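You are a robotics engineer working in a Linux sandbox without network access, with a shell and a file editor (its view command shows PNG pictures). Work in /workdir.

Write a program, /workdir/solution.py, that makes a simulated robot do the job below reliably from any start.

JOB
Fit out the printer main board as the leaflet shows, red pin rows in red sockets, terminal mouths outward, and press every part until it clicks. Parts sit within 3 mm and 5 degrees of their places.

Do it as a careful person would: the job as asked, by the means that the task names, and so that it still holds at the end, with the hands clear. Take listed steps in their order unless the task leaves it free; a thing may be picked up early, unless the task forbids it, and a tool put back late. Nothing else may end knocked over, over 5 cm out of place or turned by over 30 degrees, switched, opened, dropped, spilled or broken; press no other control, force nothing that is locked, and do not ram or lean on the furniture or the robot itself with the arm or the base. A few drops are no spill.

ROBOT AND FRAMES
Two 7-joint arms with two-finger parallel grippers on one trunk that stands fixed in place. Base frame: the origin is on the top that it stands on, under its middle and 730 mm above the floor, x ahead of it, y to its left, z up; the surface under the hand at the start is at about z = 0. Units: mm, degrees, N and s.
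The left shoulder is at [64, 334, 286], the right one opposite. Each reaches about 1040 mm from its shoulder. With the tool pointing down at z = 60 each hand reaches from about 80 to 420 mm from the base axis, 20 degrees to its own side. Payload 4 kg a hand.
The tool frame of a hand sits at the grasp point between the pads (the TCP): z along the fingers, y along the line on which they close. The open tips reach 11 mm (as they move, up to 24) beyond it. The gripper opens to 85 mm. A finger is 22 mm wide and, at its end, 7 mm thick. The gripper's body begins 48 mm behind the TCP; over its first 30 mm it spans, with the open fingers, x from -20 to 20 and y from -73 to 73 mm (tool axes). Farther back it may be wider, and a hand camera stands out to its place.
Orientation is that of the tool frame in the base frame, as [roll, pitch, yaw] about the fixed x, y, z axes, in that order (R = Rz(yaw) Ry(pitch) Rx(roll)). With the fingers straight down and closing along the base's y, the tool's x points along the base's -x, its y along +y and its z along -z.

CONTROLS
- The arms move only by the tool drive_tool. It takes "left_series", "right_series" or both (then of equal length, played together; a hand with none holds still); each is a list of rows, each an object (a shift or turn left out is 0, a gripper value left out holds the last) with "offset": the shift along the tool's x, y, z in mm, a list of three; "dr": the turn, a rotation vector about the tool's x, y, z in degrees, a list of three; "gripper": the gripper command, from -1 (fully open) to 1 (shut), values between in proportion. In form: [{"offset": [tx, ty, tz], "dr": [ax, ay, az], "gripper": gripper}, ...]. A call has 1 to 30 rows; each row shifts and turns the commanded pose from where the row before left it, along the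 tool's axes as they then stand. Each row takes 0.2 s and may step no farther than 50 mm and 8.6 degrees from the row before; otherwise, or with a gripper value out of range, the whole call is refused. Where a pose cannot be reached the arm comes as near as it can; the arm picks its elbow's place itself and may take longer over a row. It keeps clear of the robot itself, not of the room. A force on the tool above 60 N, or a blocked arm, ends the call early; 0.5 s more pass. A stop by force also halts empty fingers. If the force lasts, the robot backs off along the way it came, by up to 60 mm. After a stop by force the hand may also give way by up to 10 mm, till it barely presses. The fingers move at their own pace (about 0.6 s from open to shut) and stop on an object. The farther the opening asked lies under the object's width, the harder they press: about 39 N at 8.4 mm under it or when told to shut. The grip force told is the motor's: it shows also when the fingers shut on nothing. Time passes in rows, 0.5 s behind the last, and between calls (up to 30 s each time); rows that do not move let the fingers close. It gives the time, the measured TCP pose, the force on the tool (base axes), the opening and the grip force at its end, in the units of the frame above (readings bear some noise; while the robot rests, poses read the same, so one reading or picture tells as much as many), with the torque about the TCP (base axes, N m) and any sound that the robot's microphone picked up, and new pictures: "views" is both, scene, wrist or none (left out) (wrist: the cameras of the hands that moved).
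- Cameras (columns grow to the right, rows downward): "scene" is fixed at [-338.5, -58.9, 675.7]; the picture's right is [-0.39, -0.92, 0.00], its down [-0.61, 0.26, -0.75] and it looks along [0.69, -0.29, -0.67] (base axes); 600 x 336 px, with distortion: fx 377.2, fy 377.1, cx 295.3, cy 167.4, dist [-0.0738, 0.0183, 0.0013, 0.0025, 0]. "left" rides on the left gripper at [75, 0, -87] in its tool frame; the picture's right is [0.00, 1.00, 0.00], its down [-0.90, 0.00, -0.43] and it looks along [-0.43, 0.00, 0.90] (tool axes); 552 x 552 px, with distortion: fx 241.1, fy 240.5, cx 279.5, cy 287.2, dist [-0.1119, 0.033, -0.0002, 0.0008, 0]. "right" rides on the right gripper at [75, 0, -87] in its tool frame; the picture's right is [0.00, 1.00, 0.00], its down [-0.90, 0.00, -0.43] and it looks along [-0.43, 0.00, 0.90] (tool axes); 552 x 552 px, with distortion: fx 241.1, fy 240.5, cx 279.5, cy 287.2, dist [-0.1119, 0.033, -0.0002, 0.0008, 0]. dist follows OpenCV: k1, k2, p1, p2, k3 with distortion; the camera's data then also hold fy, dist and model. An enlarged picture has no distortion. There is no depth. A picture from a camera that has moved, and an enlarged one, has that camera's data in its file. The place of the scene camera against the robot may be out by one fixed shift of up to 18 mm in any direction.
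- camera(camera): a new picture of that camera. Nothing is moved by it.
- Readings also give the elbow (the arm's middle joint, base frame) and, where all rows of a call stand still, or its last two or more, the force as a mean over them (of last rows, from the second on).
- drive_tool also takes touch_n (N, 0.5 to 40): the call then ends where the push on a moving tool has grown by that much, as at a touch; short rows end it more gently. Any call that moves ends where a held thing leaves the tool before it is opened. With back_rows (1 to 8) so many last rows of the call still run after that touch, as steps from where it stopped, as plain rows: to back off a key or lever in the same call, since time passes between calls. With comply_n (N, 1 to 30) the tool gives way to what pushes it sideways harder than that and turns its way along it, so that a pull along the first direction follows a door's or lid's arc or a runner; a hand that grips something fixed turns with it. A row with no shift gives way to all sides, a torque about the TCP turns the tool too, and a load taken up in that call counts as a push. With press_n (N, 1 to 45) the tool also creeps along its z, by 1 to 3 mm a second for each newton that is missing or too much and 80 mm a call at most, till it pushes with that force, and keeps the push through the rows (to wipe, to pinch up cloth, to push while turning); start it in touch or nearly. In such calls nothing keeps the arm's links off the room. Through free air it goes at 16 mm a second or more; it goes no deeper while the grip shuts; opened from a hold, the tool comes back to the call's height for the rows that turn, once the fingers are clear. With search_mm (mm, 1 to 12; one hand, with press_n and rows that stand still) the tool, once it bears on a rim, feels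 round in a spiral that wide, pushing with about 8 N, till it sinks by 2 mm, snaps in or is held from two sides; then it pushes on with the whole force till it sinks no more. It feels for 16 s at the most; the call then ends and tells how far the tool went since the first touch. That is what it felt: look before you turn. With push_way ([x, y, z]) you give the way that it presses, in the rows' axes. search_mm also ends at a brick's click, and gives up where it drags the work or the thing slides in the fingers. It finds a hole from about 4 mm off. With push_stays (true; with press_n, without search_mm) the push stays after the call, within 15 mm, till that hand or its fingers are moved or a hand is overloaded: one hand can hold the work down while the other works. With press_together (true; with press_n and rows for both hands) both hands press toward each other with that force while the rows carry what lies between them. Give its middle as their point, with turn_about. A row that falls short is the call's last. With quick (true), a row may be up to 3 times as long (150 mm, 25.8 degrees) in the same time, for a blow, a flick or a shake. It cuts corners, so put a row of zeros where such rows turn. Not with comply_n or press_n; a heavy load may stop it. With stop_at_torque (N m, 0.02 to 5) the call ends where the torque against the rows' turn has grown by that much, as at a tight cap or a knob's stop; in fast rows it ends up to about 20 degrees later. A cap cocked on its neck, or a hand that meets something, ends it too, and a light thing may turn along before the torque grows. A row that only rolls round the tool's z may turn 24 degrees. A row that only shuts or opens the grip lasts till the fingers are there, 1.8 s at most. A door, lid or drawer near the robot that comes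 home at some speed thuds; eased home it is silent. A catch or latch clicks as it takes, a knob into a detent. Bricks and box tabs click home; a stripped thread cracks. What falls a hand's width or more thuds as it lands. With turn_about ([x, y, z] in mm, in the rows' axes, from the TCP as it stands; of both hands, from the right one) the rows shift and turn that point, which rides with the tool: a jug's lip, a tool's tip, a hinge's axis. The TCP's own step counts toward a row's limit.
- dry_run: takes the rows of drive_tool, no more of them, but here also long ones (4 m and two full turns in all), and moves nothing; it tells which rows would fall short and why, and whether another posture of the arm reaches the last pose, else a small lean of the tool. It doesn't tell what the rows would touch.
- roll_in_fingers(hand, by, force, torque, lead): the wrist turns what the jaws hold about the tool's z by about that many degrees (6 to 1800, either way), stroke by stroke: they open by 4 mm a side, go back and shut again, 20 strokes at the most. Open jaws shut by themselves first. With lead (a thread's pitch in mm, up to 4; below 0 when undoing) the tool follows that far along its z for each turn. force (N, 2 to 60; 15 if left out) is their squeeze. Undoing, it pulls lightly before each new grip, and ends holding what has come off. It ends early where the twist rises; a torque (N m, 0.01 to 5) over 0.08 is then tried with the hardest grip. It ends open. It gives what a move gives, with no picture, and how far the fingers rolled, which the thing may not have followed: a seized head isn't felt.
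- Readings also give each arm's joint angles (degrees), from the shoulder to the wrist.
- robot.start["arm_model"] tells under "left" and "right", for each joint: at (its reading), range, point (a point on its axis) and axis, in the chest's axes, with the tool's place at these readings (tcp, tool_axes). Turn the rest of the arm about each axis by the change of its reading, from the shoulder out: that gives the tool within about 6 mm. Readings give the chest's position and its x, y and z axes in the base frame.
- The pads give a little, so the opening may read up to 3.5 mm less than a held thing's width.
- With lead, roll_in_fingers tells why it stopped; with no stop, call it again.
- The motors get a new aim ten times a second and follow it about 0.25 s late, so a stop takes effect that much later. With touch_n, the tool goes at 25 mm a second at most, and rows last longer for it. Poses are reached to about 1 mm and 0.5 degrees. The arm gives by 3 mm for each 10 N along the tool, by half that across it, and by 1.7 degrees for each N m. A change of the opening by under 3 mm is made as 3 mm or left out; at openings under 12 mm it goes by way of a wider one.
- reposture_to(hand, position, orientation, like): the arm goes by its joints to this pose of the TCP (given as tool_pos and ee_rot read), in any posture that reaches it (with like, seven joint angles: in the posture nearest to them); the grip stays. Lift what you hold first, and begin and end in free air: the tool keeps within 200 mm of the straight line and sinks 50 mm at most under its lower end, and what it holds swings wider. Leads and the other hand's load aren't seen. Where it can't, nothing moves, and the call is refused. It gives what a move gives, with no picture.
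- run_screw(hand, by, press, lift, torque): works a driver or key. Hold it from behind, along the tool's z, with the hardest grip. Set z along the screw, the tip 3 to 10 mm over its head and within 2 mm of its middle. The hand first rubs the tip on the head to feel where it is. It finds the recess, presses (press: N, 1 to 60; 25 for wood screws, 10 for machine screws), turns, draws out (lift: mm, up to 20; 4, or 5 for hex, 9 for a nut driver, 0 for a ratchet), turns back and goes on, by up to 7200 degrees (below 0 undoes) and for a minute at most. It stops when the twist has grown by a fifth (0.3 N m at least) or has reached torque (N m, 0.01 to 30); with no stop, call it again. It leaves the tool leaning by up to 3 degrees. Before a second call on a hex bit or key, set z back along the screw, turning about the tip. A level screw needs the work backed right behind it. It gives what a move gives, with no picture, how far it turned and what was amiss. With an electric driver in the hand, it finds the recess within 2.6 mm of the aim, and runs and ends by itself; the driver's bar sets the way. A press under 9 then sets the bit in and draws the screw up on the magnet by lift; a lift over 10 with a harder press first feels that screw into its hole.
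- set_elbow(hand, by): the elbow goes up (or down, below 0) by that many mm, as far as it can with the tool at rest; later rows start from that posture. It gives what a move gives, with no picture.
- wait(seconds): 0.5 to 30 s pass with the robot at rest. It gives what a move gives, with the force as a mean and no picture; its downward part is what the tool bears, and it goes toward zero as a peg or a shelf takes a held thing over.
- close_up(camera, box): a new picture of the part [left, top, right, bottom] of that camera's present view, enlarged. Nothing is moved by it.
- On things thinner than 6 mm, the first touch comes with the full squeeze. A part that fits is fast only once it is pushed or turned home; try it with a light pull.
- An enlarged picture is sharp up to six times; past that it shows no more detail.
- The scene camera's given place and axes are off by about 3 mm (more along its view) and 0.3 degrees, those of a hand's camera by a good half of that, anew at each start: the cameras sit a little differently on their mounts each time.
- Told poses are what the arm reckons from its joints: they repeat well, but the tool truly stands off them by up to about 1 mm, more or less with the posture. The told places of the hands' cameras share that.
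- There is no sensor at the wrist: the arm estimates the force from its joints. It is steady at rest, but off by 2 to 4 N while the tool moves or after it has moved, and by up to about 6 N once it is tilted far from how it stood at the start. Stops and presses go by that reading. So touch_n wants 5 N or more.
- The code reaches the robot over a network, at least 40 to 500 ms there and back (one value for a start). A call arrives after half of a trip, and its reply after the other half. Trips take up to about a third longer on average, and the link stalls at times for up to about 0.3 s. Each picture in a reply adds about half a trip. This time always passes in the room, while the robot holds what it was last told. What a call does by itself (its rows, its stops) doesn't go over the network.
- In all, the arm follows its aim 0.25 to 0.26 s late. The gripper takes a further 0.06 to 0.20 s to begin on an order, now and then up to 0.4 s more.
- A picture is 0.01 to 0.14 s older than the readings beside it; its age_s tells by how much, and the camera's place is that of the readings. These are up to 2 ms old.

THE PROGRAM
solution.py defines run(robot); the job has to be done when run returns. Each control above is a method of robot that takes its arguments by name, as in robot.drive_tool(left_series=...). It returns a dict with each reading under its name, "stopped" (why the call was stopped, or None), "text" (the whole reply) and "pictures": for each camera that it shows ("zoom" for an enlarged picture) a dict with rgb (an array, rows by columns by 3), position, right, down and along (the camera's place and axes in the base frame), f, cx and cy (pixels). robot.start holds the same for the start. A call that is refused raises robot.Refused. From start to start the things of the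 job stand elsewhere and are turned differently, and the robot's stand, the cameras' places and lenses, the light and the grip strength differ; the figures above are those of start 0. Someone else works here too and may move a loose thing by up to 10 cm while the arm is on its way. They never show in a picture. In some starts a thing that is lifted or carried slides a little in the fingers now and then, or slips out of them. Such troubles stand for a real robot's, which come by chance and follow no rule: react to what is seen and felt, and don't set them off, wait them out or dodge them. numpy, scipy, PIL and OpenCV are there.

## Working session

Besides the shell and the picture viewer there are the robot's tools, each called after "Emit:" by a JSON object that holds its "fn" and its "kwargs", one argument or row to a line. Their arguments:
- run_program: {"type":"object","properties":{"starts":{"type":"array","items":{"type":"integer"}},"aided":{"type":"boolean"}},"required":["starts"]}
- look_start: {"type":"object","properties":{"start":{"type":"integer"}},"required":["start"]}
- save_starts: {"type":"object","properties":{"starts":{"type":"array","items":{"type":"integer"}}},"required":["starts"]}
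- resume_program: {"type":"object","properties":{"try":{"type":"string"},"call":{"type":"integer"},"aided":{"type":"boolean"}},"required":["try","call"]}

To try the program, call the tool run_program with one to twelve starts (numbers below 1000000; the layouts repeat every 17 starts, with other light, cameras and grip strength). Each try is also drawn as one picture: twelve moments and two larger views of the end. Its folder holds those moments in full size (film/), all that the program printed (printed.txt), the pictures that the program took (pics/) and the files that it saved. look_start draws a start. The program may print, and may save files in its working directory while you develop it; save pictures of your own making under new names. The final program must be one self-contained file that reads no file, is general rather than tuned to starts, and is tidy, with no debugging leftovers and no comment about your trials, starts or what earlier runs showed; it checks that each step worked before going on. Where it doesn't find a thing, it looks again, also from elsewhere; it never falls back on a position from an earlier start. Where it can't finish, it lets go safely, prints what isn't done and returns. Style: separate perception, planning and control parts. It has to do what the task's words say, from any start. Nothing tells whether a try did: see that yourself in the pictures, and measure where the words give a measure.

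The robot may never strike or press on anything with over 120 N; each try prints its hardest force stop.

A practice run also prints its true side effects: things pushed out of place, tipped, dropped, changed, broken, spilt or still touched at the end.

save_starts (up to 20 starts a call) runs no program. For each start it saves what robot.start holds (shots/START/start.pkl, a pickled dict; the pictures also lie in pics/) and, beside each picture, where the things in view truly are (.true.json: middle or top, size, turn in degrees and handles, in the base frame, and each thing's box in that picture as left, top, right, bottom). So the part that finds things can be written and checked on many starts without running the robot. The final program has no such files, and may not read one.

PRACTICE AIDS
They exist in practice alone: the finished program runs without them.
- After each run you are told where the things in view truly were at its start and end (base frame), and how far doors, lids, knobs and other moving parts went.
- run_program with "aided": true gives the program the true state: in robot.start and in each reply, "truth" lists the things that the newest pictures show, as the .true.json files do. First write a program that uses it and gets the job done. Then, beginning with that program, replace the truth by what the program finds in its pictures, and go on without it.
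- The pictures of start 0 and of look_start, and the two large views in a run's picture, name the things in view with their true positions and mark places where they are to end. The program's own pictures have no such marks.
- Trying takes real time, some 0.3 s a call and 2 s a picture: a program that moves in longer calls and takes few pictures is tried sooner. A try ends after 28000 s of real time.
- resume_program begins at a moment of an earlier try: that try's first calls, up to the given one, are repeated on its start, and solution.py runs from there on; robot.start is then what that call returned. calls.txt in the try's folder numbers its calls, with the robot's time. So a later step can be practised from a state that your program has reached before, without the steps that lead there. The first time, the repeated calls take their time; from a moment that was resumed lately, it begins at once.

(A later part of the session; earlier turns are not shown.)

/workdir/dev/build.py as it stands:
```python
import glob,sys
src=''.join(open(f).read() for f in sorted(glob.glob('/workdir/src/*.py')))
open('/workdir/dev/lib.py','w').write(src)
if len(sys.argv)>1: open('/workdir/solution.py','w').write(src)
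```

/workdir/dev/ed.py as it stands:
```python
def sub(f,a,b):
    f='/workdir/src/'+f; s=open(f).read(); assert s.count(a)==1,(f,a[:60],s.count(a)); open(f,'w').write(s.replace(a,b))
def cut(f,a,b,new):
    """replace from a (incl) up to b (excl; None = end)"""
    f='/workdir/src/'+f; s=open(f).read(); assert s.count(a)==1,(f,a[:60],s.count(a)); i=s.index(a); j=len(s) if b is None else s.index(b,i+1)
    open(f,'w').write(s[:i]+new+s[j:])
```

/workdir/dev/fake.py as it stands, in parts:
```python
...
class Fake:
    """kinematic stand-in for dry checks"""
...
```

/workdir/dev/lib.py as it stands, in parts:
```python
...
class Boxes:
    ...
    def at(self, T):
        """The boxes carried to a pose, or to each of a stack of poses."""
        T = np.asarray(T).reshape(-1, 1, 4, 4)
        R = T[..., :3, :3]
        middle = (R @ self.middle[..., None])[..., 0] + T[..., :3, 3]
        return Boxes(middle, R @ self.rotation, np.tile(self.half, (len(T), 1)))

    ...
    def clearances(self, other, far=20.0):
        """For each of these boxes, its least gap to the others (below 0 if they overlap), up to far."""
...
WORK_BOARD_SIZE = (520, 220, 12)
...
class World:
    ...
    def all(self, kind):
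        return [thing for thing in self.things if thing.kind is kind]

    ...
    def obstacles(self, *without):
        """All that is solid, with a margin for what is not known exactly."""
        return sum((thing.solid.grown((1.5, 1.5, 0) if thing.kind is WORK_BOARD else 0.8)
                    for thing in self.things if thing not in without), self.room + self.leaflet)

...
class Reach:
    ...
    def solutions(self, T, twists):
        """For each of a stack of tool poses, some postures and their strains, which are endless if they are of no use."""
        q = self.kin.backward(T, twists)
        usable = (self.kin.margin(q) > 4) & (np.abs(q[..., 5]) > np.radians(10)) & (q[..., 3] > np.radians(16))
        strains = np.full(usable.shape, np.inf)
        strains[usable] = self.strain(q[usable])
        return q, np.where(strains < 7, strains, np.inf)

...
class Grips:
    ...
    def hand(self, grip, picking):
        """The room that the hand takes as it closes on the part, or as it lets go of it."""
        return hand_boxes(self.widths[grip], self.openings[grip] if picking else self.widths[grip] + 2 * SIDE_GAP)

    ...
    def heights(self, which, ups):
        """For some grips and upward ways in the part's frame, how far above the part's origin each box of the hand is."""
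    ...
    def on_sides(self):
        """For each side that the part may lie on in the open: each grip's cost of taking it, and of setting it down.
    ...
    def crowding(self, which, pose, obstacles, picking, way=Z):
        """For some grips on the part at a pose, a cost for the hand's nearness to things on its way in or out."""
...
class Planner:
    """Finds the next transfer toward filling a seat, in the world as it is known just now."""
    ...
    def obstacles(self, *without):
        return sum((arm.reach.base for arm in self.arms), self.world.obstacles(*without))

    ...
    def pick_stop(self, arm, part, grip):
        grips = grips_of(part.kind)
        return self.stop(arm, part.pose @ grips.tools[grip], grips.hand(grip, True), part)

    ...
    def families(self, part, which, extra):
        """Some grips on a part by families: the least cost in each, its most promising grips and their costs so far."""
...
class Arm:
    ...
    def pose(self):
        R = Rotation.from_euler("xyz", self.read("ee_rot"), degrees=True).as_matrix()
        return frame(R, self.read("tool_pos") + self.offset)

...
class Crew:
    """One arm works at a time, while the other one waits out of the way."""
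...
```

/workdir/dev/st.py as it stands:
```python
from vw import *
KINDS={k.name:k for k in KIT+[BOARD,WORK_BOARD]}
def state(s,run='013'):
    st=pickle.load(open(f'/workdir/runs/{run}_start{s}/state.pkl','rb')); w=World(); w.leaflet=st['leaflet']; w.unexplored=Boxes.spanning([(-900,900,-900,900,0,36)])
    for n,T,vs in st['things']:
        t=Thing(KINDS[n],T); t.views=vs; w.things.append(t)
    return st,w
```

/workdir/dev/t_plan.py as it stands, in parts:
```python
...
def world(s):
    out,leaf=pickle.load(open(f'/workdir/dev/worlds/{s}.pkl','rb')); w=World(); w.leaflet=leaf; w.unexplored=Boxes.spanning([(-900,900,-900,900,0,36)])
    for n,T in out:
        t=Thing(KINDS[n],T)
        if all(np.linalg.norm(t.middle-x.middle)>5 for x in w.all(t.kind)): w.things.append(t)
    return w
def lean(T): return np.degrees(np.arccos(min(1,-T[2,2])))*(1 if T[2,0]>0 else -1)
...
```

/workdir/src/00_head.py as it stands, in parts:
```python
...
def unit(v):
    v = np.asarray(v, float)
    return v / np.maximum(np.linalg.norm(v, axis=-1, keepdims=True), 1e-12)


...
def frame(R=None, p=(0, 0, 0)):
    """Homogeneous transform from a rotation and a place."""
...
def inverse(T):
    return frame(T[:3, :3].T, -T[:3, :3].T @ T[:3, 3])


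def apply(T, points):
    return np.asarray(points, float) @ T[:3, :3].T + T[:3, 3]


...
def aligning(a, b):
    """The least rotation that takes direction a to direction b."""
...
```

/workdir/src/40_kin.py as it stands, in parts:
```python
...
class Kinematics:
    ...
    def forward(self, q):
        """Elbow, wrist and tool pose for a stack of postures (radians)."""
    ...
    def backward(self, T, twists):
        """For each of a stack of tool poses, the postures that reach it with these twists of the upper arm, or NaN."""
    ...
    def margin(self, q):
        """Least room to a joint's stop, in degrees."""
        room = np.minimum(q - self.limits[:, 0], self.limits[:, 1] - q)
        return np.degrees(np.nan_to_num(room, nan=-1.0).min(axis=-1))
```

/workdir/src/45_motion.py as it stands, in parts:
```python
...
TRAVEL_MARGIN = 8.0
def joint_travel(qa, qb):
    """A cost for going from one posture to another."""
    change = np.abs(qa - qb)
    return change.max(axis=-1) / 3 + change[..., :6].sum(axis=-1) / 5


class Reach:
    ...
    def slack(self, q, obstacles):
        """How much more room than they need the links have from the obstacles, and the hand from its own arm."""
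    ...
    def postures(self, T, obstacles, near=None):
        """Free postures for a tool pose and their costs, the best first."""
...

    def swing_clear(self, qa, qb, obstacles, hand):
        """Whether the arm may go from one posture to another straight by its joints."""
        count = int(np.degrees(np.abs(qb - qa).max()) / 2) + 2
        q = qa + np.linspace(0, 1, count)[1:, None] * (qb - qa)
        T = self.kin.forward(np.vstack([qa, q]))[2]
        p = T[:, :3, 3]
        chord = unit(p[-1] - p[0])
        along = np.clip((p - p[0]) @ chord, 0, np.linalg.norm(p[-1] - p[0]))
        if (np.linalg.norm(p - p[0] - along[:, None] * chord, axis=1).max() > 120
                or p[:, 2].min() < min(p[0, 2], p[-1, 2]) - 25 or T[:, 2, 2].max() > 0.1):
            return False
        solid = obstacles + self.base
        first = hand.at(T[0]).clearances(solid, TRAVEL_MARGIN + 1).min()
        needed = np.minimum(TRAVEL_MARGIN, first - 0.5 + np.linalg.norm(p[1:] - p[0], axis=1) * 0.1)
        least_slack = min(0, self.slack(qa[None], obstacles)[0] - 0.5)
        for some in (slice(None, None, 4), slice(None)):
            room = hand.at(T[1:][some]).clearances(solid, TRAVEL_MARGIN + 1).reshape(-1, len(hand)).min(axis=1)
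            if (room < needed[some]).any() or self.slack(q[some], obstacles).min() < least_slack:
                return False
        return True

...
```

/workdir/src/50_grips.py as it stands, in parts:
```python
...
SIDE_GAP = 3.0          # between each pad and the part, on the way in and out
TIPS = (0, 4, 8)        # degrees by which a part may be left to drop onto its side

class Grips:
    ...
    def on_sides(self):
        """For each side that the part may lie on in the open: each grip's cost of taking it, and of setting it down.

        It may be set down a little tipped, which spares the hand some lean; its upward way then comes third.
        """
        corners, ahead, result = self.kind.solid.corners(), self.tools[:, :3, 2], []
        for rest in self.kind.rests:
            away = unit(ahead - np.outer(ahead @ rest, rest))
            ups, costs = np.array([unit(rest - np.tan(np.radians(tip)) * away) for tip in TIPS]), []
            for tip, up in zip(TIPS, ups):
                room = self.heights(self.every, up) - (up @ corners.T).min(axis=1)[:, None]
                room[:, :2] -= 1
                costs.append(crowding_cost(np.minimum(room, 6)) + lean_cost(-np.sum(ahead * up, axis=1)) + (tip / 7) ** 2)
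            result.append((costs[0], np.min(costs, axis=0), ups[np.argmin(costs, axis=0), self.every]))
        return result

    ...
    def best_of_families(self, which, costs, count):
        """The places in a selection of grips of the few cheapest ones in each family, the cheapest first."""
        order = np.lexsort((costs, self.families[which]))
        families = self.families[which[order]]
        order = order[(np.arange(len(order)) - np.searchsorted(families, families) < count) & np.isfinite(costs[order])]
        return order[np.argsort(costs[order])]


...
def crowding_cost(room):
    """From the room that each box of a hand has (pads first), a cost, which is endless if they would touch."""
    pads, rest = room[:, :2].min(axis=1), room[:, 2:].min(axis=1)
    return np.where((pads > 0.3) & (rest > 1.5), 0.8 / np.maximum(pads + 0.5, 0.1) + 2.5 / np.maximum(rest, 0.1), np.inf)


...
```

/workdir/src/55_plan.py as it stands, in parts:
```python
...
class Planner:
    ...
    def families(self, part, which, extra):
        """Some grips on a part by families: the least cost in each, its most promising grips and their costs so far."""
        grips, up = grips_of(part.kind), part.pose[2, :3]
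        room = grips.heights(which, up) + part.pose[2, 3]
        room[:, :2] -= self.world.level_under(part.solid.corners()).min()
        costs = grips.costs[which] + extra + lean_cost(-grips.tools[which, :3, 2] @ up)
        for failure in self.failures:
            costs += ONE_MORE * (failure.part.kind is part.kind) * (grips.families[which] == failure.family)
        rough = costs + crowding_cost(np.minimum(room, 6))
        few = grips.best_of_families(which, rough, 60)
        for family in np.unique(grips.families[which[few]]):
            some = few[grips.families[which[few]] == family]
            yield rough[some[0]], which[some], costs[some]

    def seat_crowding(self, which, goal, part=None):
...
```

```bash
cd /workdir && cat > /tmp/e2.py <<'EOF'
import sys; sys.path.insert(0,'/workdir/dev')
from ed import *
cut('45_motion.py','    def swing_clear(',None,'''    def swing_clear(self, qa, qb, obstacles, hand, ceiling):
        """Whether the arm may go from one posture to another straight by its joints, its tool under a ceiling."""
        count = int(np.degrees(np.abs(qb - qa).max()) / 2) + 2
        q = qa + np.linspace(0, 1, count)[1:, None] * (qb - qa)
        T = self.kin.forward(np.vstack([qa, q]))[2]
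        p = T[:, :3, 3]
        chord = unit(p[-1] - p[0])
        along = np.clip((p - p[0]) @ chord, 0, np.linalg.norm(p[-1] - p[0]))
        if (np.linalg.norm(p - p[0] - along[:, None] * chord, axis=1).max() > 120 or p[:, 2].max() > ceiling
                or p[:, 2].min() < min(p[0, 2], p[-1, 2]) - 25 or T[:, 2, 2].max() > 0.1):
            return False
        solid = obstacles + self.base
        first = hand.at(T[0]).clearances(solid, TRAVEL_MARGIN + 1).min()
        needed = np.minimum(TRAVEL_MARGIN, first - 0.5 + np.linalg.norm(p[1:] - p[0], axis=1) * 0.1)
        least_slack = min(0, self.slack(qa[None], obstacles)[0] - 0.5)
        for some in (slice(None, None, 4), slice(None)):
            room = hand.at(T[1:][some]).clearances(solid, TRAVEL_MARGIN + 1).reshape(-1, len(hand)).min(axis=1)
            if (room < needed[some]).any() or self.slack(q[some], obstacles).min() < least_slack:
                return False
        return True

    def via(self, qa, qb, share, height, obstacles, stray=0.0):
        """A free posture a share of the way from qa to qb, with the tool at a height on the straight line, or None.

        It may stray from that at random.
        """
        q = qa + share * (qb - qa) + self.random.normal(0, 0.5 * stray, 7)
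        Ta, Tb, T = self.kin.forward(np.array([qa, qb, q]))[2]
        line = Ta + share * (Tb - Ta)
        place = (*(line[:2, 3] + self.random.normal(0, 120 * stray, 2)), max(line[2, 3], height))
        axis = line[:3, 2] - self.random.uniform(0, 2 * stray) * Z
        found, strains = self.postures(frame(aligning(T[:3, 2], axis) @ T[:3, :3], place), obstacles)
        if not len(found):
            return None
        tightness = np.maximum(15 - self.slack(found, obstacles), 0) / 25
        return found[np.argmin(joint_travel(found, q) + strains / 20 + tightness)]

    def path(self, qa, qb, obstacles, hand):
        """Postures to pass on the way from qa to qb, as low as may be; None if there is no way."""
        def clear(a, b):
            return self.swing_clear(a, b, obstacles, hand, top + 50)

        ends = self.kin.forward(np.array([qa, qb]))[2][:, 2, 3]
        for height, pieces, tries in ((0, 1, 0), (90, 4, 0), (120, 4, 0), (120, 8, 40), (180, 6, 60), (340, 4, 100), (500, 2, 150)):
            top = max(height, *ends)
            vias = [self.via(qa, qb, share, height, obstacles) for share in np.linspace(0, 1, pieces + 1) if height]
            way = [qa, *(q for q in vias if q is not None), qb]
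            if not all(map(clear, way, way[1:])):
                strays = (self.via(qa, qb, self.random.uniform(), self.random.uniform(max(height - 200, 90), top + 20),
                                   obstacles, self.random.uniform(0.1, 1)) for _ in range(tries))
                way = tries and way_through(qa, qb, itertools.chain(vias, strays), clear)
            if way:
                return shortened(way, clear)
        return None


def way_through(qa, qb, postures, clear):
    """Grow a tree of clear moves from each end toward one posture after another, until the two meet."""
    trees = [[[qa]], [[qb]]]
    for goal in (q for q in postures if q is not None):
        arrived = []
        for tree, free in zip(trees, (clear, lambda a, b: clear(b, a))):
            nearest = sorted(tree, key=lambda branch: np.linalg.norm(branch[-1] - goal))[:3]
            branch = next((branch for branch in nearest if free(branch[-1], goal)), None)
            if branch:
                tree.append(branch + [goal])
                arrived.append(tree[-1])
        if len(arrived) == 2:
            return arrived[0] + arrived[1][-2::-1]
    return None


def shortened(way, clear):
    """A way without its first posture, and without those that can be passed by."""
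    kept, i = [], 0
    while i < len(way) - 1:
        i = next((j for j in range(len(way) - 1, i + 1, -1) if clear(way[i], way[j])), i + 1)
        kept.append(way[i])
    return kept
''')
EOF
python3 /tmp/e2.py && python3 dev/build.py && cd dev && export OMP_NUM_THREADS=1 && (timeout 570 python3 t_plan.py q 0 1 2 3 4 5 6 7 8 > a.txt 2>&1 & timeout 570 python3 t_plan.py q 9 10 11 12 13 14 15 16 > b.txt 2>&1; wait; cat a.txt b.txt)
```

```text
0 steppe t104 l w20 s112 -8>-8 [229  75] c23.1 p1/84 1s | t104 r w13 s45 59>-45 [220  81] c12.7 p0/-1 3s | t0 l w13 s0 -0>0 seat c2.8 p2/120 0s
0 steppe t180 r w15 s135 -45>28 [186  30] c26.8 p3/180 2s | t107 l w15 s68 -40>64 [220  22] c14.2 p4/120 1s | t0 l w13 s0 0>0 seat c2.8 p3/120 0s
0 yellow NONE [(array([355., 107.,  14.]), 87)]
0 transfers 18 time 21 worst 3
1 steppe t104 l w20 s105 -1>-1 [152  53] c24.0 p1/80 1s | t104 r w20 s68 -37>60 [501 -20] c16.1 p2/120 1s | t0 l w13 s8 -7>-7 seat c3.6 p1/93 0s
1 steppe t104 l w20 s105 1>1 [150  56] c23.7 p1/80 1s | t104 l w20 s60 -44>56 [121  61] c14.2 p2/90 1s | t0 l w13 s0 0>-0 seat c2.7 p3/120 0s
1 steppe t104 l w20 s112 -8>-8 [152  13] c23.7 p2/120 1s | t104 l w20 s60 -44>56 [121  61] c14.1 p2/90 1s | t0 l w13 s0 0>-0 seat c2.8 p3/120 0s
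1 steppe t104 r w20 s142 38>38 [534 -10] c25.0 p2/120 1s | t104 r w13 s38 67>-38 [160  21] c13.7 p3/120 1s | t0 l w13 s0 -0>-0 seat c2.6 p2/120 0s
1 steppe t180 r w15 s172 -7>57 [544 -28] c28.6 p3/120 1s | t107 r w15 s68 -40>64 [581 -19] c14.4 p4/90 1s | t0 r w13 s0 -0>-0 seat c3.3 p3/120 0s
1 yellow NONE [(array([510.,  45.,  14.]), 87)]
1 orange t90 l w14 s68 -23>64 [220  80] c13.5 p0/-1 4s | t0 l w13 s0 0>-0 seat c2.7 p2/120 0s
1 transfers 24 time 21 worst 1
2 steppe t104 l w20 s105 1>1 [169  79] c24.0 p1/80 2s | t104 l w20 s68 -37>60 [121  41] c14.3 p2/90 1s | t0 l w13 s0 0>-0 seat c2.5 p3/120 0s
2 steppe t104 l w20 s105 1>1 [170  55] c23.4 p1/80 1s | t104 l w20 s68 -37>60 [141  61] c14.5 p2/90 1s | t0 l w13 s0 -0>0 seat c2.6 p3/120 0s
2 steppe t104 l w20 s105 -1>-1 [185  30] c23.3 p1/80 1s | t104 l w20 s68 -37>60 [141  61] c14.6 p3/133 1s | t0 l w13 s0 -0>0 seat c2.6 p2/120 0s
2 steppe t104 l w20 s135 31>31 [225  70] c23.7 p1/83 1s | t104 l w20 s68 -37>60 [141  61] c15.5 p0/-1 3s | t0 l w13 s0 -0>0 seat c2.7 p2/120 0s
2 red fu t87 r w19 s82 -4>-0 [556   8] c21.1 p1/79 1s | t87 r w19 s30 57>-30 seat c11.7 p0/-1 4s
2 yellow orange terminal t90 r w14 s68 22>22 [494 -69] c33.3 p1/83 0s | NONE [(array([ 458., -134.,    2.]), 87)]
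2 green  t180 l w9 s142 -37>49 [570  -1] c23.6 p2/120 2s | t90 r w13 s45 -45>45 [220  80] c10.7 p4/120 2s | t0 l w24 s0 -0>0 seat c2.4 p2/120 0s
2 transfers 24 time 29 worst 5
3 steppe t104 l w20 s112 8>8 [132  16] c24.4 p2/120 2s | t104 r w20 s53 52>-45 [503   0] c16.1 p3/120 1s | t0 l w13 s8 -7>-8 seat c3.6 p2/120 0s
3 steppe t104 l w20 s75 -29>-29 [230  89] c24.1 p1/82 1s | t104 l w20 s60 -44>56 [143  21] c14.6 p4/90 1s | t0 l w13 s0 0>-0 seat c2.6 p2/120 0s
3 steppe NONE [(array([81., 68., 11.]), 180), (array([119., 128.,   9.]), 102)]
3 steppe NONE [(array([81., 68., 11.]), 180), (array([119., 128.,   9.]), 102)]
3 yellow NONE [(array([396., -67.,  14.]), 87)]
3 transfers 16 time 18 worst 2
4 steppe t104 l w20 s105 1>1 [160  85] c23.3 p1/80 1s | t104 l w20 s60 -44>56 [211  84] c14.3 p3/129 1s | t0 l w13 s0 0>0 seat c2.6 p3/120 0s
4 steppe t104 l w20 s128 23>23 [215  94] c23.8 p1/82 1s | t104 l w20 s53 52>-45 [172  86] c14.7 p0/-1 3s | t0 l w13 s0 -0>-0 seat c2.5 p3/120 0s
4 steppe t111 l w20 s128 -40>-23 [539   2] c25.8 p4/312 3s | t104 r w13 s45 59>-45 [171  85] c13.7 p2/120 1s | t0 l w13 s0 -0>-0 seat c3.0 p3/120 0s
4 steppe NONE [(array([ 79., 148.,   7.]), 104)]
4 steppe NONE [(array([ 79., 148.,   7.]), 104)]
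4 red fu orange terminal t90 r w14 s98 -7>-7 [579  14] c33.2 p1/81 1s | yellow fuse t87 r w19 s82 4>0 [541 -47] c35.1 p1/79 1s | NONE [(array([503.,  71.,  14.]), 87)]
4 green  t90 l w24 s90 0>-0 [216  33] c20.3 p3/136 1s | t90 l w24 s45 45>-45 [150  26] c11.1 p0/-1 3s | t0 l w24 s8 -7>-8 seat c3.1 p2/91 0s
4 transfers 20 time 23 worst 2
5 steppe t104 l w20 s105 1>1 [190  40] c23.3 p1/80 1s | t104 l w20 s68 -37>60 [122  42] c14.6 p2/90 1s | t0 l w13 s0 0>-0 seat c2.4 p3/120 0s
5 steppe t104 l w20 s105 1>1 [229  89] c23.5 p1/80 1s | t104 l w20 s68 -37>60 [122  42] c15.5 p0/-1 4s | t0 l w13 s0 0>-0 seat c2.5 p3/120 0s
5 steppe t104 l w20 s120 16>16 [171  16] c23.7 p2/90 1s | t104 l w20 s68 -37>60 [142  22] c14.8 p2/90 1s | t0 l w13 s0 -0>0 seat c2.7 p2/120 0s
5 steppe NONE [(array([64., 93.,  9.]), 107), (array([ 246., -128.,    9.]), 107)]
5 steppe NONE [(array([64., 93.,  9.]), 107), (array([ 246., -128.,    9.]), 107)]
5 red fu t87 r w19 s30 57>-30 seat c11.8 p0/-1 3s
5 yellow NONE [(array([513., -58.,  14.]), 87)]
5 green  t97 r w24 s90 9>-0 [568  -6] c18.8 p1/80 1s | t90 l w24 s45 45>-45 [181  61] c10.6 p2/120 1s | t0 l w24 s0 -0>0 seat c2.5 p2/105 0s
5 transfers 18 time 24 worst 4
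6 steppe t57 l w13 s0 57>0 seat c4.9 p0/-1 3s
6 steppe t104 r w20 s53 52>-45 [122  60] c16.0 p0/-1 4s | t0 l w13 s0 -0>-0 seat c2.8 p3/120 0s
6 steppe t104 l w20 s105 1>1 [131  74] c23.5 p1/80 1s | t104 l w20 s68 -37>60 [122  40] c14.1 p2/90 1s | t0 l w13 s0 0>0 seat c2.5 p2/120 0s
6 steppe t104 l w20 s105 1>1 [133  31] c23.7 p1/80 1s | t104 l w20 s60 -44>56 [122  39] c14.0 p2/90 1s | t0 l w13 s0 -0>0 seat c2.6 p2/120 0s
6 yellow NONE [(array([364., 121.,   2.]), 87)]
6 transfers 18 time 15 worst 1
7 steppe t104 l w20 s105 1>1 [201  44] c23.3 p1/80 1s | t104 l w20 s53 52>-45 [157  35] c15.5 p0/-1 3s | t0 l w13 s0 -0>0 seat c2.6 p3/120 0s
7 steppe t180 l w15 s172 -8>57 [570   5] c29.3 p2/120 1s | t107 r w15 s60 -47>56 [577  -3] c13.6 p2/90 1s | t0 r w13 s0 0>-0 seat c3.5 p3/120 0s
7 yellow NONE [(array([509.,  21.,  14.]), 87)]
7 green  t90 l w24 s112 -22>-23 [513 -53] c19.7 p1/81 1s | t90 r w24 s45 45>-45 [176  35] c10.7 p3/90 1s | t0 l w24 s0 -0>-0 seat c2.4 p2/90 0s
7 orange t90 r w14 s30 60>-30 seat c9.6 p0/-1 3s
7 transfers 19 time 17 worst 1
8 steppe t104 l w20 s68 -37>-37 [587 -89] c23.7 p2/139 4s | t104 l w13 s45 59>-45 [161  81] c13.8 p2/120 1s | t0 l w13 s0 -0>0 seat c2.9 p3/120 0s
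8 steppe t104 l w20 s128 23>23 [229  88] c23.6 p1/82 1s | t104 l w20 s60 -44>56 [122  21] c15.5 p3/120 1s | t0 l w13 s0 -0>-0 seat c2.5 p2/120 0s
8 steppe t104 l w20 s75 -29>-29 [111  80] c24.4 p2/90 1s | t104 l w20 s68 -37>60 [122  42] c14.2 p2/90 1s | t0 l w13 s0 0>-0 seat c2.6 p2/120 0s
8 steppe t111 r w15 s158 50>50 [548  -7] c25.5 p1/82 1s | t107 r w15 s68 -40>64 [582   0] c14.5 p4/90 1s | t0 r w13 s0 0>-0 seat c3.5 p3/120 0s
8 yellow fan t0 r w40 s8 -7>-8 [561 -60] c32.5 p1/82 1s | orange terminal t90 r w14 s128 -37>-38 [490 -84] c34.2 p1/81 0s | orange terminal t90 l w14 s82 7>7 [490 -84] c32.9 p1/82 0s | orange terminal t90 l w14 s82 7>7 [490 -84] c32.9 p1/82 0s | orange terminal t90 l w14 s82 7>7 [490 -84] c32.9 p1/82 0s
8 green  t90 r w24 s68 -22>64 [220  81] c13.6 p0/-1 3s | t0 l w24 s0 -0>0 seat c2.6 p2/120 0s
8 transfers 28 time 23 worst 4
9 steppe t104 l w20 s105 1>1 [228  88] c23.6 p1/80 3s | t104 l w20 s53 52>-45 [221  81] c15.8 p0/-1 4s | t0 l w13 s0 -0>0 seat c2.4 p3/120 0s
9 steppe t104 l w20 s105 1>1 [228  88] c23.5 p1/80 1s | t104 l w20 s53 52>-45 [221  81] c15.8 p0/-1 4s | t0 l w13 s0 -0>0 seat c2.4 p2/120 0s
9 steppe t104 l w20 s90 -14>-14 [110  15] c24.0 p1/82 1s | t104 l w20 s53 52>-45 [161  21] c14.5 p1/79 1s | t0 l w13 s0 -0>0 seat c2.6 p3/120 0s
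9 steppe t104 l w20 s105 -1>-1 [228  88] c23.5 p1/80 1s | t104 l w20 s60 -44>56 [141  20] c15.2 p3/120 1s | t0 l w13 s0 0>0 seat c2.8 p2/120 0s
9 steppe NONE [(array([103., 137.,   7.]), 104)]
9 yellow orange terminal t90 r w14 s135 -45>-45 [564 -90] c34.8 p1/81 2s | NONE [(array([ 366., -139.,    2.]), 87)]
9 green  t90 r w24 s68 -23>64 [141  60] c13.6 p0/-1 5s | t0 l w24 s0 0>0 seat c2.5 p2/134 0s
9 transfers 20 time 29 worst 3
10 steppe t104 l w20 s75 29>29 [110  15] c23.8 p2/143 1s | t104 l w13 s45 59>-45 [160  60] c12.4 p2/90 1s | t0 l w13 s0 -0>0 seat c2.8 p3/120 0s
10 steppe t104 l w20 s105 1>1 [189  59] c23.6 p1/80 1s | t104 l w20 s68 -37>60 [121  21] c14.8 p2/90 1s | t0 l w13 s0 0>0 seat c2.7 p2/120 0s
10 steppe t104 l w20 s82 22>22 [228  88] c26.5 p1/87 1s | t104 r w20 s45 59>-41 [161  41] c15.5 p0/-1 3s | t0 l w13 s0 -0>-0 seat c2.7 p2/120 0s
10 yellow NONE [(array([506.,  42.,  14.]), 87)]
10 orange t90 l w14 s90 -0>-0 [226  89] c15.8 p1/80 1s | t90 l w14 s30 60>-30 seat c9.5 p0/-1 3s
10 transfers 23 time 22 worst 2
11 steppe t107 l w15 s90 -17>-17 [132  15] c23.5 p1/82 1s | t107 r w15 s68 -40>60 [422 -40] c15.4 p2/120 1s | t0 l w13 s0 0>0 seat c2.5 p2/120 0s
11 steppe t104 l w20 s105 1>1 [187  32] c23.9 p1/80 1s | t104 l w20 s68 -37>60 [181   2] c16.3 p3/138 1s | t0 l w13 s0 -0>0 seat c2.4 p3/139 0s
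11 steppe t104 l w20 s98 -7>-7 [110  80] c23.6 p1/81 1s | t104 l w20 s68 -37>60 [123  81] c14.5 p2/90 1s | t0 l w13 s0 -0>0 seat c2.8 p3/120 0s
11 red fu NONE [(array([325., -37.,  14.]), 87)]
11 yellow fan t0 r w40 s23 -22>-23 [501 -79] c32.7 p1/81 2s | green terminal t90 l w24 s98 -8>-8 [397 -49] c32.9 p1/81 0s | green terminal t90 l w24 s90 -0>-0 [411 -56] c32.8 p1/80 0s | green terminal t90 l w24 s90 -0>-0 [411 -63] c32.6 p1/80 0s | green terminal t90 l w24 s90 -0>-0 [411 -63] c32.5 p1/80 0s
11 transfers 25 time 18 worst 2
12 steppe t104 l w20 s112 8>8 [249  88] c24.4 p1/81 2s | t104 l w20 s68 -37>60 [240  79] c14.6 p2/120 1s | t0 l w13 s0 0>0 seat c2.7 p2/120 0s
12 steppe t119 l w20 s128 -21>-23 [510 -21] c25.0 p3/180 2s | t104 r w13 s38 67>-38 [501  20] c13.8 p2/90 1s | t0 r w13 s0 -0>-0 seat c3.6 p3/120 0s
12 steppe t104 l w20 s75 -29>-29 [111  15] c27.9 p1/148 1s | t104 l w20 s53 52>-45 [182   1] c14.4 p2/90 1s | t0 l w13 s0 -0>-0 seat c2.6 p2/120 0s
12 yellow NONE [(array([465., -79.,  14.]), 87)]
12 orange t90 l w14 s112 -22>-23 [497 -10] c16.0 p1/82 1s | t90 r w14 s23 68>-23 seat c9.2 p0/-1 4s
12 transfers 21 time 18 worst 2
13 steppe t104 l w20 s105 -1>-1 [331  91] c25.1 p1/80 1s | t104 l w20 s60 -44>56 [580   5] c16.0 p4/132 1s | t0 r w13 s8 7>10 seat c4.4 p2/90 0s
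13 steppe t104 l w20 s142 -38>-38 [311  65] c25.3 p1/81 1s | t104 r w20 s53 52>-45 [542   5] c15.9 p2/90 1s | t0 r w13 s8 -7>-10 seat c3.7 p2/90 0s
13 yellow green terminal t90 l w24 s90 -0>-0 [321  97] c32.9 p1/80 0s | NONE [(array([398.,  56.,  14.]), 87)]
13 green  t90 l w24 s75 -15>67 [320  85] c16.5 p0/-1 3s | t0 r w24 s15 15>22 seat c5.2 p2/120 1s
13 orange NONE [(array([ 359., -125.,    6.]), 90)]
13 transfers 20 time 20 worst 2
14 steppe t104 l w20 s105 1>1 [238 128] c21.9 p1/81 1s | t104 l w13 s45 59>-45 [214  39] c13.0 p3/110 1s | t0 l w13 s0 -0>-0 seat c2.5 p3/120 0s
14 steppe t104 l w20 s105 1>1 [144  94] c23.2 p1/80 1s | t104 l w20 s68 -37>60 [233 117] c14.3 p4/90 1s | t0 l w13 s0 0>0 seat c2.6 p2/120 0s
14 steppe t104 l w20 s112 -8>-8 [221  66] c23.8 p1/81 1s | t104 l w20 s68 -37>60 [173  60] c15.0 p4/120 1s | t0 l w13 s0 -0>-0 seat c2.8 p2/120 0s
14 steppe NONE [(array([ 95., 144.,  14.]), 68)]
14 red fu t87 r w19 s82 4>0 [545  21] c21.2 p1/79 0s | t87 r w19 s23 64>-22 seat c10.6 p0/-1 3s
14 yellow orange terminal t90 l w14 s75 15>15 [523 -27] c33.0 p1/82 0s | NONE [(array([370., -44.,  14.]), 87)]
14 transfers 20 time 18 worst 3
15 steppe t104 l w20 s105 1>1 [204  10] c23.2 p1/80 1s | t104 l w13 s38 67>-38 [201  20] c13.8 p3/90 1s | t0 l w13 s0 -0>0 seat c2.7 p3/120 0s
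15 steppe t180 l w20 s172 -7>60 [571 -57] c28.8 p3/120 1s | t104 r w13 s45 59>-45 [581 -60] c13.3 p2/90 1s | t0 r w13 s0 -0>0 seat c3.7 p3/120 0s
15 red fu green terminal t90 l w24 s90 0>-0 [222  70] c33.0 p1/80 0s | NONE [(array([444., 124.,   2.]), 87)]
15 yellow t87 r w19 s23 64>-22 seat c10.7 p0/-1 3s
15 orange t90 r w14 s120 30>30 [577 -50] c19.6 p1/81 1s | t90 r w14 s45 -45>45 [421 -80] c10.8 p1/81 1s | t0 l w13 s0 -0>-0 seat c2.4 p1/90 0s
15 transfers 22 time 18 worst 1
16 steppe t107 l w15 s128 20>20 [227  89] c25.9 p1/84 1s | t107 l w15 s53 55>-45 [300  79] c16.5 p1/79 1s | t0 r w13 s23 22>24 seat c6.0 p2/95 1s
16 steppe t104 l w20 s105 1>1 [229  88] c26.9 p1/80 1s | t104 l w20 s68 -37>60 [260  79] c17.6 p3/127 1s | t0 r w13 s23 23>24 seat c6.2 p2/95 1s
16 steppe t104 l w20 s120 16>16 [206  50] c28.6 p1/82 1s | t104 l w20 s68 -37>60 [240  79] c19.4 p2/120 1s | t0 r w13 s30 30>31 seat c7.9 p0/-1 4s
16 red fu fan t0 l w40 s8 -8>-7 [441 -20] c32.3 p1/82 0s | fan t0 l w40 s0 -0>-0 [441 -20] c32.0 p1/80 0s | fan t0 l w40 s0 -0>-0 [441 -20] c32.0 p1/80 0s | fan t0 l w40 s0 -0>-0 [441 -20] c32.0 p1/80 0s | fan t0 l w40 s0 -0>-0 [441 -20] c32.0 p1/80 0s
16 yellow NONE [(array([406.,  67.,  14.]), 87)]
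16 orange t134 r w13 s135 -1>-45 [590  14] c22.8 p3/90 1s | t90 r w13 s45 -45>45 [581  20] c12.4 p3/120 1s | t0 l w14 s23 -23>-15 seat c5.6 p2/120 1s
16 transfers 26 time 25 worst 2
```

```bash
cd /workdir/dev && cat > t9.py <<'EOF'
from t_plan import *
import collections
def why(p,arm,part,grip):
    g=grips_of(part.kind); T=part.pose@g.tools[grip]; ob=p.crew.obstacles(arm,part); R=arm.reach
    q=R.kin.backward(T,TWISTS)[0]; 
    if not (R.kin.margin(q)>4).any(): return 'noIK'
    q,c=R.solutions(T,TWISTS); q=q[np.isfinite(c)]
    if not len(q): return 'strain'
    s=R.slack(q,ob)
    if s.max()<=0: return 'slack%.0f/%.0f'%(s.max(),R.slack(q,p.world.room).max())
    return 'ok' if p.pick_stop(arm,part,grip) else 'hover'
for s in map(int,sys.argv[1:]):
    w=world(s); c=Crew(Fake(s),w); p=Planner(c,STEPS[0]); g=grips_of(DRIVER)
    for part in w.all(DRIVER):
        tilt=np.degrees(np.arccos(np.clip(part.pose[2,2],-1,1)))
        if not 60<tilt<130: continue
        z=BENCH[:3,:3].T@part.pose[:3,2]; out=[]
        for least,which,costs in sorted(p.families(part,g.every,g.on_sides[0][1]),key=lambda x:x[0])[:4]:
            cc=costs+g.crowding(which,part.pose,p.obstacles(part),True); grip=which[cc.argmin()]
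            if not np.isfinite(cc.min()):
                T=part.pose@g.tools[which[0]]; room=g.hand(which[0],True).at(T).clearances(p.obstacles(part)); 
                near=[t.kind.name[:4] for t in w.things if t is not part and g.hand(which[0],True).at(T).clearances(t.solid).min()<2]
                out.append('%.0f:crowd%s'%(lean(T),near))
            else: out.append('%.0f:%s'%(lean(part.pose@g.tools[grip]),[why(p,a,part,grip) for a in p.arms]))
        print(s,apply(inverse(BENCH),part.middle).round(),'top toward %.0f'%np.degrees(np.arctan2(z[1],z[0])),' '.join(out).replace("'",''))
EOF
OMP_NUM_THREADS=1 python3 t9.py 0 1 2 3 4 5 9 14; ls /workdir/runs; grep -n "STAND" -r /workdir/runs/013_start0/*.py | head -20
```

```text
0 [162. 137.   7.] top toward -158 59:crowd[work, step] -44:crowd[work] -37:crowd[work] 52:crowd[work]
0 [216. 105.  19.] top toward -117 -44:crowd[work, fan , step] 59:crowd[work, step] 52:crowd[work, step] -37:crowd[work, step]
1 [120.   6.  19.] top toward 154 67:crowd[work] -44:crowd[work] -37:crowd[work] 52:crowd[work]
1 [232.  98.  19.] top toward -33 -44:crowd[work, main, radi] 59:crowd[work, main, radi, step] 52:crowd[work, main, radi, step] -37:crowd[work, main, radi]
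1 [305. 102.  19.] top toward 147 -44:crowd[work] 59:crowd[work, step] 52:crowd[work, step] -37:crowd[work]
1 [321. -97.  19.] top toward -67 -44:crowd[work] 59:crowd[work] 52:crowd[work] -37:crowd[work]
2 [162.  52.  19.] top toward -102 67:crowd[work, fan ] -44:crowd[work, fan ] -37:crowd[work] 52:crowd[work]
2 [210.  35.  19.] top toward -41 67:crowd[work, main, step] -44:crowd[work, main, step] -37:crowd[work, main, step] 52:crowd[work, main, step]
2 [222.  -3.  19.] top toward -87 67:crowd[work, fan ] -44:crowd[work] -37:crowd[work] 52:crowd[work]
2 [239. 118.  13.] top toward -56 -44:crowd[work, main] 44:[ok, noIK] -37:[ok, noIK] 37:[ok, noIK]
2 [252.  61.  19.] top toward -119 67:crowd[work, fan , step, step] -44:crowd[work, fan ] -37:[slack-5/96, noIK] 52:[slack-23/87, noIK]
3 [119. 128.   9.] top toward -26 64:crowd[work, main, step, step, step] -42:crowd[work, step] -34:crowd[work] 49:crowd[work]
3 [154.  27.  19.] top toward -168 67:crowd[work] -44:crowd[work] -37:crowd[work] 52:crowd[work]
3 [237.  84.  19.] top toward -155 67:crowd[work] -44:crowd[work] -37:crowd[work] 52:crowd[work]
4 [ 79. 148.   7.] top toward -33 59:crowd[work, step] -44:crowd[work] -37:crowd[] 52:crowd[step]
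4 [98. 59. 19.] top toward -120 67:crowd[work] -44:crowd[work] -37:crowd[work] 52:crowd[work]
4 [ 137. -115.   13.] top toward 13 
4 [154.  84.  19.] top toward 50 67:crowd[work] -44:crowd[work] -37:crowd[work] 52:crowd[work]
5 [64. 93.  9.] top toward -58 -40:crowd[work, step, fan ] 55:crowd[work, step] -47:crowd[work, step, fan ] 62:crowd[work, step, fan ]
5 [134. -15.  19.] top toward 99 67:crowd[work, radi, step] -44:crowd[work] -37:crowd[work] 52:crowd[work]
5 [202.  88.  19.] top toward 22 67:crowd[work, main, step] -44:crowd[work, main] -37:crowd[work, main] 52:crowd[work, main]
5 [ 246. -128.    9.] top toward 82 -40:crowd[work, main, fan ] 55:crowd[work, fan ] -47:crowd[work, main, fan ] 62:crowd[work, main, fan ]
5 [264.  93.  19.] top toward -57 67:crowd[work, main] -44:crowd[work, main] -37:crowd[work, main] 52:crowd[work, main]
9 [103. 137.   7.] top toward -127 59:crowd[work] -44:crowd[work] -37:crowd[work] 52:crowd[work]
9 [140.  78.  19.] top toward 179 67:crowd[work] -44:crowd[work, step] -37:crowd[work, step] 52:crowd[work, step]
9 [148. -13.  19.] top toward -161 67:crowd[work, fan ] -44:crowd[work] -37:crowd[work] 52:crowd[work]
9 [140.  46.  19.] top toward 70 67:crowd[work, step] -44:crowd[work, step] -37:crowd[work, step] 52:crowd[work, step]
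9 [302. 105.  19.] top toward -49 -44:crowd[work, main] 59:crowd[work, main] 52:crowd[work, main] -37:crowd[work, main]
14 [ 95. 144.  14.] top toward -46 -47:crowd[work] 47:crowd[work] -41:crowd[work] 41:crowd[work]
14 [141. 124.  19.] top toward 24 67:crowd[work, step, step] -44:crowd[work] -37:crowd[work] 52:crowd[work]
14 [218. 133.  19.] top toward -98 67:crowd[work, fan ] -44:crowd[work, fan ] -37:[ok, noIK] 52:[slack-34/103, noIK]
14 [272. 168.   7.] top toward -89 59:crowd[work, main] -44:crowd[work, main] -37:[slack-15/106, noIK] 52:crowd[work, main]
14 [322. -55.  19.] top toward -151 67:crowd[work, fan ] -44:crowd[work] -37:crowd[work] 52:crowd[work]
002_start1
003_start0
004_start0
005_start0
005_start11
005_start13
005_start16
005_start6
005_start7
006_start0
007_start0
008_start0
009_start0
010_start13
010_start6
011_start0
011_start1
011_start10
011_start11
011_start12
011_start2
011_start3
011_start4
011_start5
011_start7
011_start8
011_start9
012_start14
012_start15
012_start16
013_start0
013_start13
013_start6
013_start9
014_start13
015_start0
016_start0
017_start0
14:    for p in STAND_PLACES[:1]:
```

```bash
cd /workdir && cat > /tmp/e3.py <<'EOF'
import sys; sys.path.insert(0,'/workdir/dev')
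from ed import *
sub('55_plan.py','''        rough = costs + crowding_cost(np.minimum(room, 6))
        few = grips.best_of_families(which, rough, 60)
        for family in np.unique(grips.families[which[few]]):
            some = few[grips.families[which[few]] == family]
            yield rough[some[0]], which[some], costs[some]
''','''        over_bench = costs + crowding_cost(np.minimum(room, 6))
        room[:, 2:] -= WORK_BOARD_SIZE[2]
        over_board = costs + crowding_cost(np.minimum(room, 6))
        few = np.union1d(grips.best_of_families(which, over_bench, 30), grips.best_of_families(which, over_board, 40))
        for family in np.unique(grips.families[which[few]]):
            some = few[grips.families[which[few]] == family]
            yield over_bench[some].min(), which[some], costs[some]
''')
sub('50_grips.py','TIPS = (0, 4, 8) ','TIPS = (0, 6, 12)')
sub('50_grips.py','(tip / 7) ** 2','(tip / 10) ** 2')
EOF
python3 /tmp/e3.py && python3 dev/build.py && cd dev && OMP_NUM_THREADS=1 python3 t9.py 0 1 2 3 4 5 9 14 | cut -c1-170; cat vw.py; grep -n -i "stand" /workdir/runs/013_start0/*.py /workdir/dev/*.py | grep -v "^/workdir/dev/lib" | head -20
```

```text
0 [162. 137.   7.] top toward -158 59:crowd[work, step] -44:crowd[work] -37:crowd[work] 52:crowd[work, step]
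0 [216. 105.  19.] top toward -117 -44:crowd[step] 52:crowd[step] 59:crowd[step] -37:crowd[step]
1 [120.   6.  19.] top toward 154 67:crowd[] -44:crowd[] -37:crowd[] 59:crowd[]
1 [232.  98.  19.] top toward -33 -44:crowd[main] 52:crowd[main] 59:crowd[main] -37:[ok, noIK]
1 [305. 102.  19.] top toward 147 -44:crowd[] 52:crowd[] 59:crowd[] -37:crowd[]
1 [321. -97.  19.] top toward -67 -44:crowd[] 52:crowd[] 59:crowd[] -37:crowd[]
2 [162.  52.  19.] top toward -102 67:crowd[work, fan ] -44:crowd[work, fan ] -37:crowd[] 59:crowd[]
2 [210.  35.  19.] top toward -41 67:crowd[main, step] -44:crowd[main, step] -37:crowd[main] 59:crowd[main, step]
2 [222.  -3.  19.] top toward -87 67:crowd[] -44:crowd[] -37:crowd[] 59:crowd[]
2 [239. 118.  13.] top toward -56 -44:crowd[main] 44:[ok, noIK] -37:[ok, noIK] 37:[ok, noIK]
2 [252.  61.  19.] top toward -119 67:crowd[fan ] -44:crowd[fan ] -37:[slack-5/96, noIK] 59:crowd[fan ]
3 [119. 128.   9.] top toward -26 64:crowd[work, main, step, step, step] -42:crowd[work, step] 49:crowd[work] -34:crowd[work]
3 [154.  27.  19.] top toward -168 67:crowd[] -44:crowd[] -37:crowd[] 59:crowd[]
3 [237.  84.  19.] top toward -155 67:crowd[step] -44:crowd[] -37:crowd[] 59:crowd[]
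4 [ 79. 148.   7.] top toward -33 59:crowd[work, step] -44:crowd[work] -37:crowd[work] 52:crowd[work, step]
4 [98. 59. 19.] top toward -120 67:crowd[] -44:crowd[] -37:crowd[] 59:crowd[]
4 [ 137. -115.   13.] top toward 13 
4 [154.  84.  19.] top toward 50 67:crowd[] -44:crowd[] -37:crowd[] 59:crowd[]
5 [64. 93.  9.] top toward -58 -40:crowd[] 55:crowd[] -47:crowd[work, step, fan ] -32:crowd[]
5 [134. -15.  19.] top toward 99 67:crowd[radi] -44:crowd[] -37:crowd[] 59:crowd[]
5 [202.  88.  19.] top toward 22 67:crowd[main] -44:crowd[main] -37:crowd[main] 59:crowd[main]
5 [ 246. -128.    9.] top toward 82 55:crowd[work, main, fan ] -40:crowd[work, main, fan ] -47:crowd[work, main, fan ] -32:[hover, noIK]
5 [264.  93.  19.] top toward -57 67:crowd[main] -44:crowd[main] -37:crowd[main] 59:crowd[main]
9 [103. 137.   7.] top toward -127 59:crowd[work] -44:crowd[work] -37:crowd[work] 52:crowd[work]
9 [140.  78.  19.] top toward 179 67:crowd[step] -44:crowd[step] -37:crowd[step] 59:crowd[step]
9 [148. -13.  19.] top toward -161 67:crowd[] -44:crowd[] -37:crowd[] 59:crowd[]
9 [140.  46.  19.] top toward 70 67:crowd[] -44:crowd[step] -37:crowd[] 59:crowd[step]
9 [302. 105.  19.] top toward -49 -44:crowd[main] 52:crowd[main] 59:crowd[main] -37:crowd[main]
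14 [ 95. 144.  14.] top toward -46 -47:crowd[] 47:crowd[] -41:crowd[] 41:crowd[]
14 [141. 124.  19.] top toward 24 67:crowd[] -44:crowd[] -37:crowd[] 59:crowd[]
14 [218. 133.  19.] top toward -98 67:[slack-29/94, noIK] -44:crowd[fan ] -37:[ok, noIK] 59:[slack-31/104, noIK]
14 [272. 168.   7.] top toward -89 59:crowd[work, main] -44:crowd[work, main] -37:[slack-15/106, noIK] 52:crowd[work, main]
14 [322. -55.  19.] top toward -151 67:crowd[] -44:crowd[] -37:crowd[] 59:crowd[]
import sys; sys.path.insert(0,'/workdir/dev')
import lib; from lib import *
import pickle
from sheet import sheet
def views(path): return pickle.load(open(path,'rb'))
np.set_printoptions(precision=2,suppress=True,linewidth=170)
def vrect(v,T,z,ar,br,res,grid=10,axes=(0,1,2)):
    a=np.arange(ar[0],ar[1],res);b=np.arange(br[1],br[0],-res)
    aa,bb=np.meshgrid(a,b); P=np.zeros(aa.shape+(3,)); P[...,axes[0]]=aa;P[...,axes[1]]=bb;P[...,axes[2]]=z
    uv=v.project(apply(T,P)).astype(np.float32)
    im=cv2.remap(v.rgb[:,:,::-1].copy(),uv[...,0],uv[...,1],cv2.INTER_CUBIC)
    im=(255*(im/255.)**0.75).astype(np.uint8)
    if grid:
        o=im.copy()
        for x in np.arange(np.ceil(ar[0]/grid)*grid,ar[1],grid):
            c=int(round((x-ar[0])/res)); cv2.line(o,(c,0),(c,im.shape[0]),(255,0,255),1)
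        for y in np.arange(np.ceil(br[0]/grid)*grid,br[1],grid):
            c=int(round((br[1]-y)/res)); cv2.line(o,(0,c),(im.shape[1],c),(255,0,255),1)
        im=cv2.addWeighted(im,0.65,o,0.35,0)
        for x in np.arange(np.ceil(ar[0]/grid)*grid,ar[1],grid):
            cv2.putText(im,'%g'%x,(int((x-ar[0])/res)-8,10),0,0.35,(0,0,255),1)
        for y in np.arange(np.ceil(br[0]/grid)*grid,br[1],grid):
            cv2.putText(im,'%g'%y,(0,int((br[1]-y)/res)+4),0,0.35,(0,0,255),1)
    return im
def tri(obs):
    A=np.zeros((3,3));b=np.zeros(3)
    for v,px in obs:
        d=v.rays(np.array(px,float)); M=np.eye(3)-np.outer(d,d); A+=M;b+=M@v.eye
    P=np.linalg.solve(A,b)
    return P,[np.round(v.project(P)-px,1).tolist() for v,px in obs]
import glob
def data(s):
    V,tr=views(sorted(glob.glob(f'/workdir/runs/01[0-2]_start{s}/views.pkl'))[-1]); D={}
    for t,v in V:
        v.fingers=finger_boxes(v.opening).grown(0.4).at(v.tool); v.arms=v.fingers; D.setdefault(t,[]).append(v)
    return D,tr
STARTS=[s for s in range(17) if s!=9]
def eul(T): return Rotation.from_matrix(T[:3,:3]).as_euler('xyz',degrees=True)
def show(S,T,v,zoom=2,reach=0.6,found=True,blockers=Boxes()):
    im=cv2.resize((255*(v.rgb[:,:,::-1]/255.)**0.7).astype(np.uint8),None,fx=zoom,fy=zoom,interpolation=cv2.INTER_CUBIC)
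    o=Outline(S,T,v,reach,v.fingers+blockers)
    if not len(o.points): return im
    for p,q,w in zip((v.project(apply(T,o.points))+0.5)*zoom-0.5,(o.pixels+0.5)*zoom-0.5,o.weights):
        cv2.circle(im,tuple(np.round(p*16).astype(int)),8,(255,0,255),-1,cv2.LINE_AA,4)
        if found and w>0.25: cv2.circle(im,tuple(np.round(q*16).astype(int)),int(8+8*w),(0,255,255),-1,cv2.LINE_AA,4)
    return im
/workdir/runs/013_start0/solution.py:14:    for p in STAND_PLACES[:1]:
/workdir/runs/013_start0/solution.py:16:    st['stand']=sv; st['rec']=keep
/workdir/dev/fake.py:5:    """kinematic stand-in for dry checks"""
/workdir/dev/log.py:43:    st,w=state(s,run); w.things+=[Thing(STAND,w.the(WORK_BOARD).pose@shift(*p,12)) for p in STAND_PLACES]
/workdir/dev/t3.py:2:st,w=state(9); W=w.the(WORK_BOARD).pose@shift(130,70,0); a,b,c=st['stand']
/workdir/dev/t5.py:2:st,w=state(0); w.things+=[Thing(STAND,w.the(WORK_BOARD).pose@shift(*p,12)) for p in STAND_PLACES]
/workdir/dev/t5.py:4:kind=RED_FUSE; part=w.the(kind); g=grips_of(kind); seat,car=STAND_SEATS[kind],w.all(STAND)[0]
```

```bash
cd /workdir/dev && cat > t10.py <<'EOF'
from t_plan import *
s=3; w=world(s); c=Crew(Fake(s),w); p=Planner(c,STEPS[0]); g=grips_of(DRIVER)
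part=[x for x in w.all(DRIVER) if abs(apply(inverse(BENCH),x.middle)[0]-154)<3][0]
for least,which,costs in sorted(p.families(part,g.every,g.on_sides[0][1]),key=lambda x:x[0])[:2]:
    print(least,len(which),costs[:5],g.crowding(which,part.pose,p.obstacles(part),True)[:70])
    for gr in which[::10]:
        T=part.pose@g.tools[gr]; print(g.hand(gr,True).at(T).clearances(p.obstacles(part)), (g.heights(np.array([gr]),part.pose[2,:3])+part.pose[2,3]-12)[0][[0,2,4,6,8]])
EOF
OMP_NUM_THREADS=1 python3 t10.py; cat t3.py
```

```text
5.279948971784241 22 [10.28  9.89  8.25  9.23  7.89] [inf inf inf inf inf inf inf inf inf inf inf inf inf inf inf inf inf inf inf inf inf inf]
[  8.72   8.72  14.49  19.76  20.    14.49  18.2   14.83 -22.48 -32.29 -78.34 -68.22 -46.23   7.5  -45.74] [ 8.72 14.49 22.51 19.76 19.29]
[  2.02   2.02   7.79  13.07  14.35   7.79  13.07  10.35 -15.79 -25.6  -85.04 -74.92 -46.14   1.65 -46.71] [ 2.02  7.79 15.82 13.07 12.59]
[  0.82   0.82   6.59  11.95  14.5    6.59  10.4    5.86 -14.67 -37.61 -86.15 -76.03 -47.82  -0.31 -59.34] [ 0.82  6.59 14.54 11.79 11.47]
6.0794138346371485 7 [7.19 6.08 5.79 6.4  5.27] [inf inf inf inf inf inf inf]
[  3.31   3.31  10.4   18.66  18.66  10.4   20.    20.   -22.75 -40.72 -71.18 -79.2    7.58 -52.92 -63.17] [ 3.31 10.4  31.84 26.84 35.23]
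from st import *
st,w=state(9); W=w.the(WORK_BOARD).pose@shift(130,70,0); a,b,c=st['stand']
px=lambda i,x,y:(110+(x-420*i+.5)*330/420-.5,110+(y-420+.5)*330/420-.5)
for p,q in zip([(63,663),(315,546),(361,623),(118,731),(106,673),(302,586),(319,613),(126,701)],[(771,543),(492,545),(498,671),(768,669),(741,583),(524,583),(526,632),(740,631)]):
    print(apply(inverse(W),a.on_level(px(0,*p),20.5)),apply(inverse(W),b.on_level(px(1,*q),20.5)))
print([apply(inverse(W),c.on_level(px(2,*p),20.5)) for p in [(990,545),(1098,546),(1022,570),(1066,570),(1062,722),(1025,722),(1036,572),(1055,572)]])
print([apply(inverse(W),c.on_level(px(2,*p),12)) for p in [(993,483),(1096,483)]])
```

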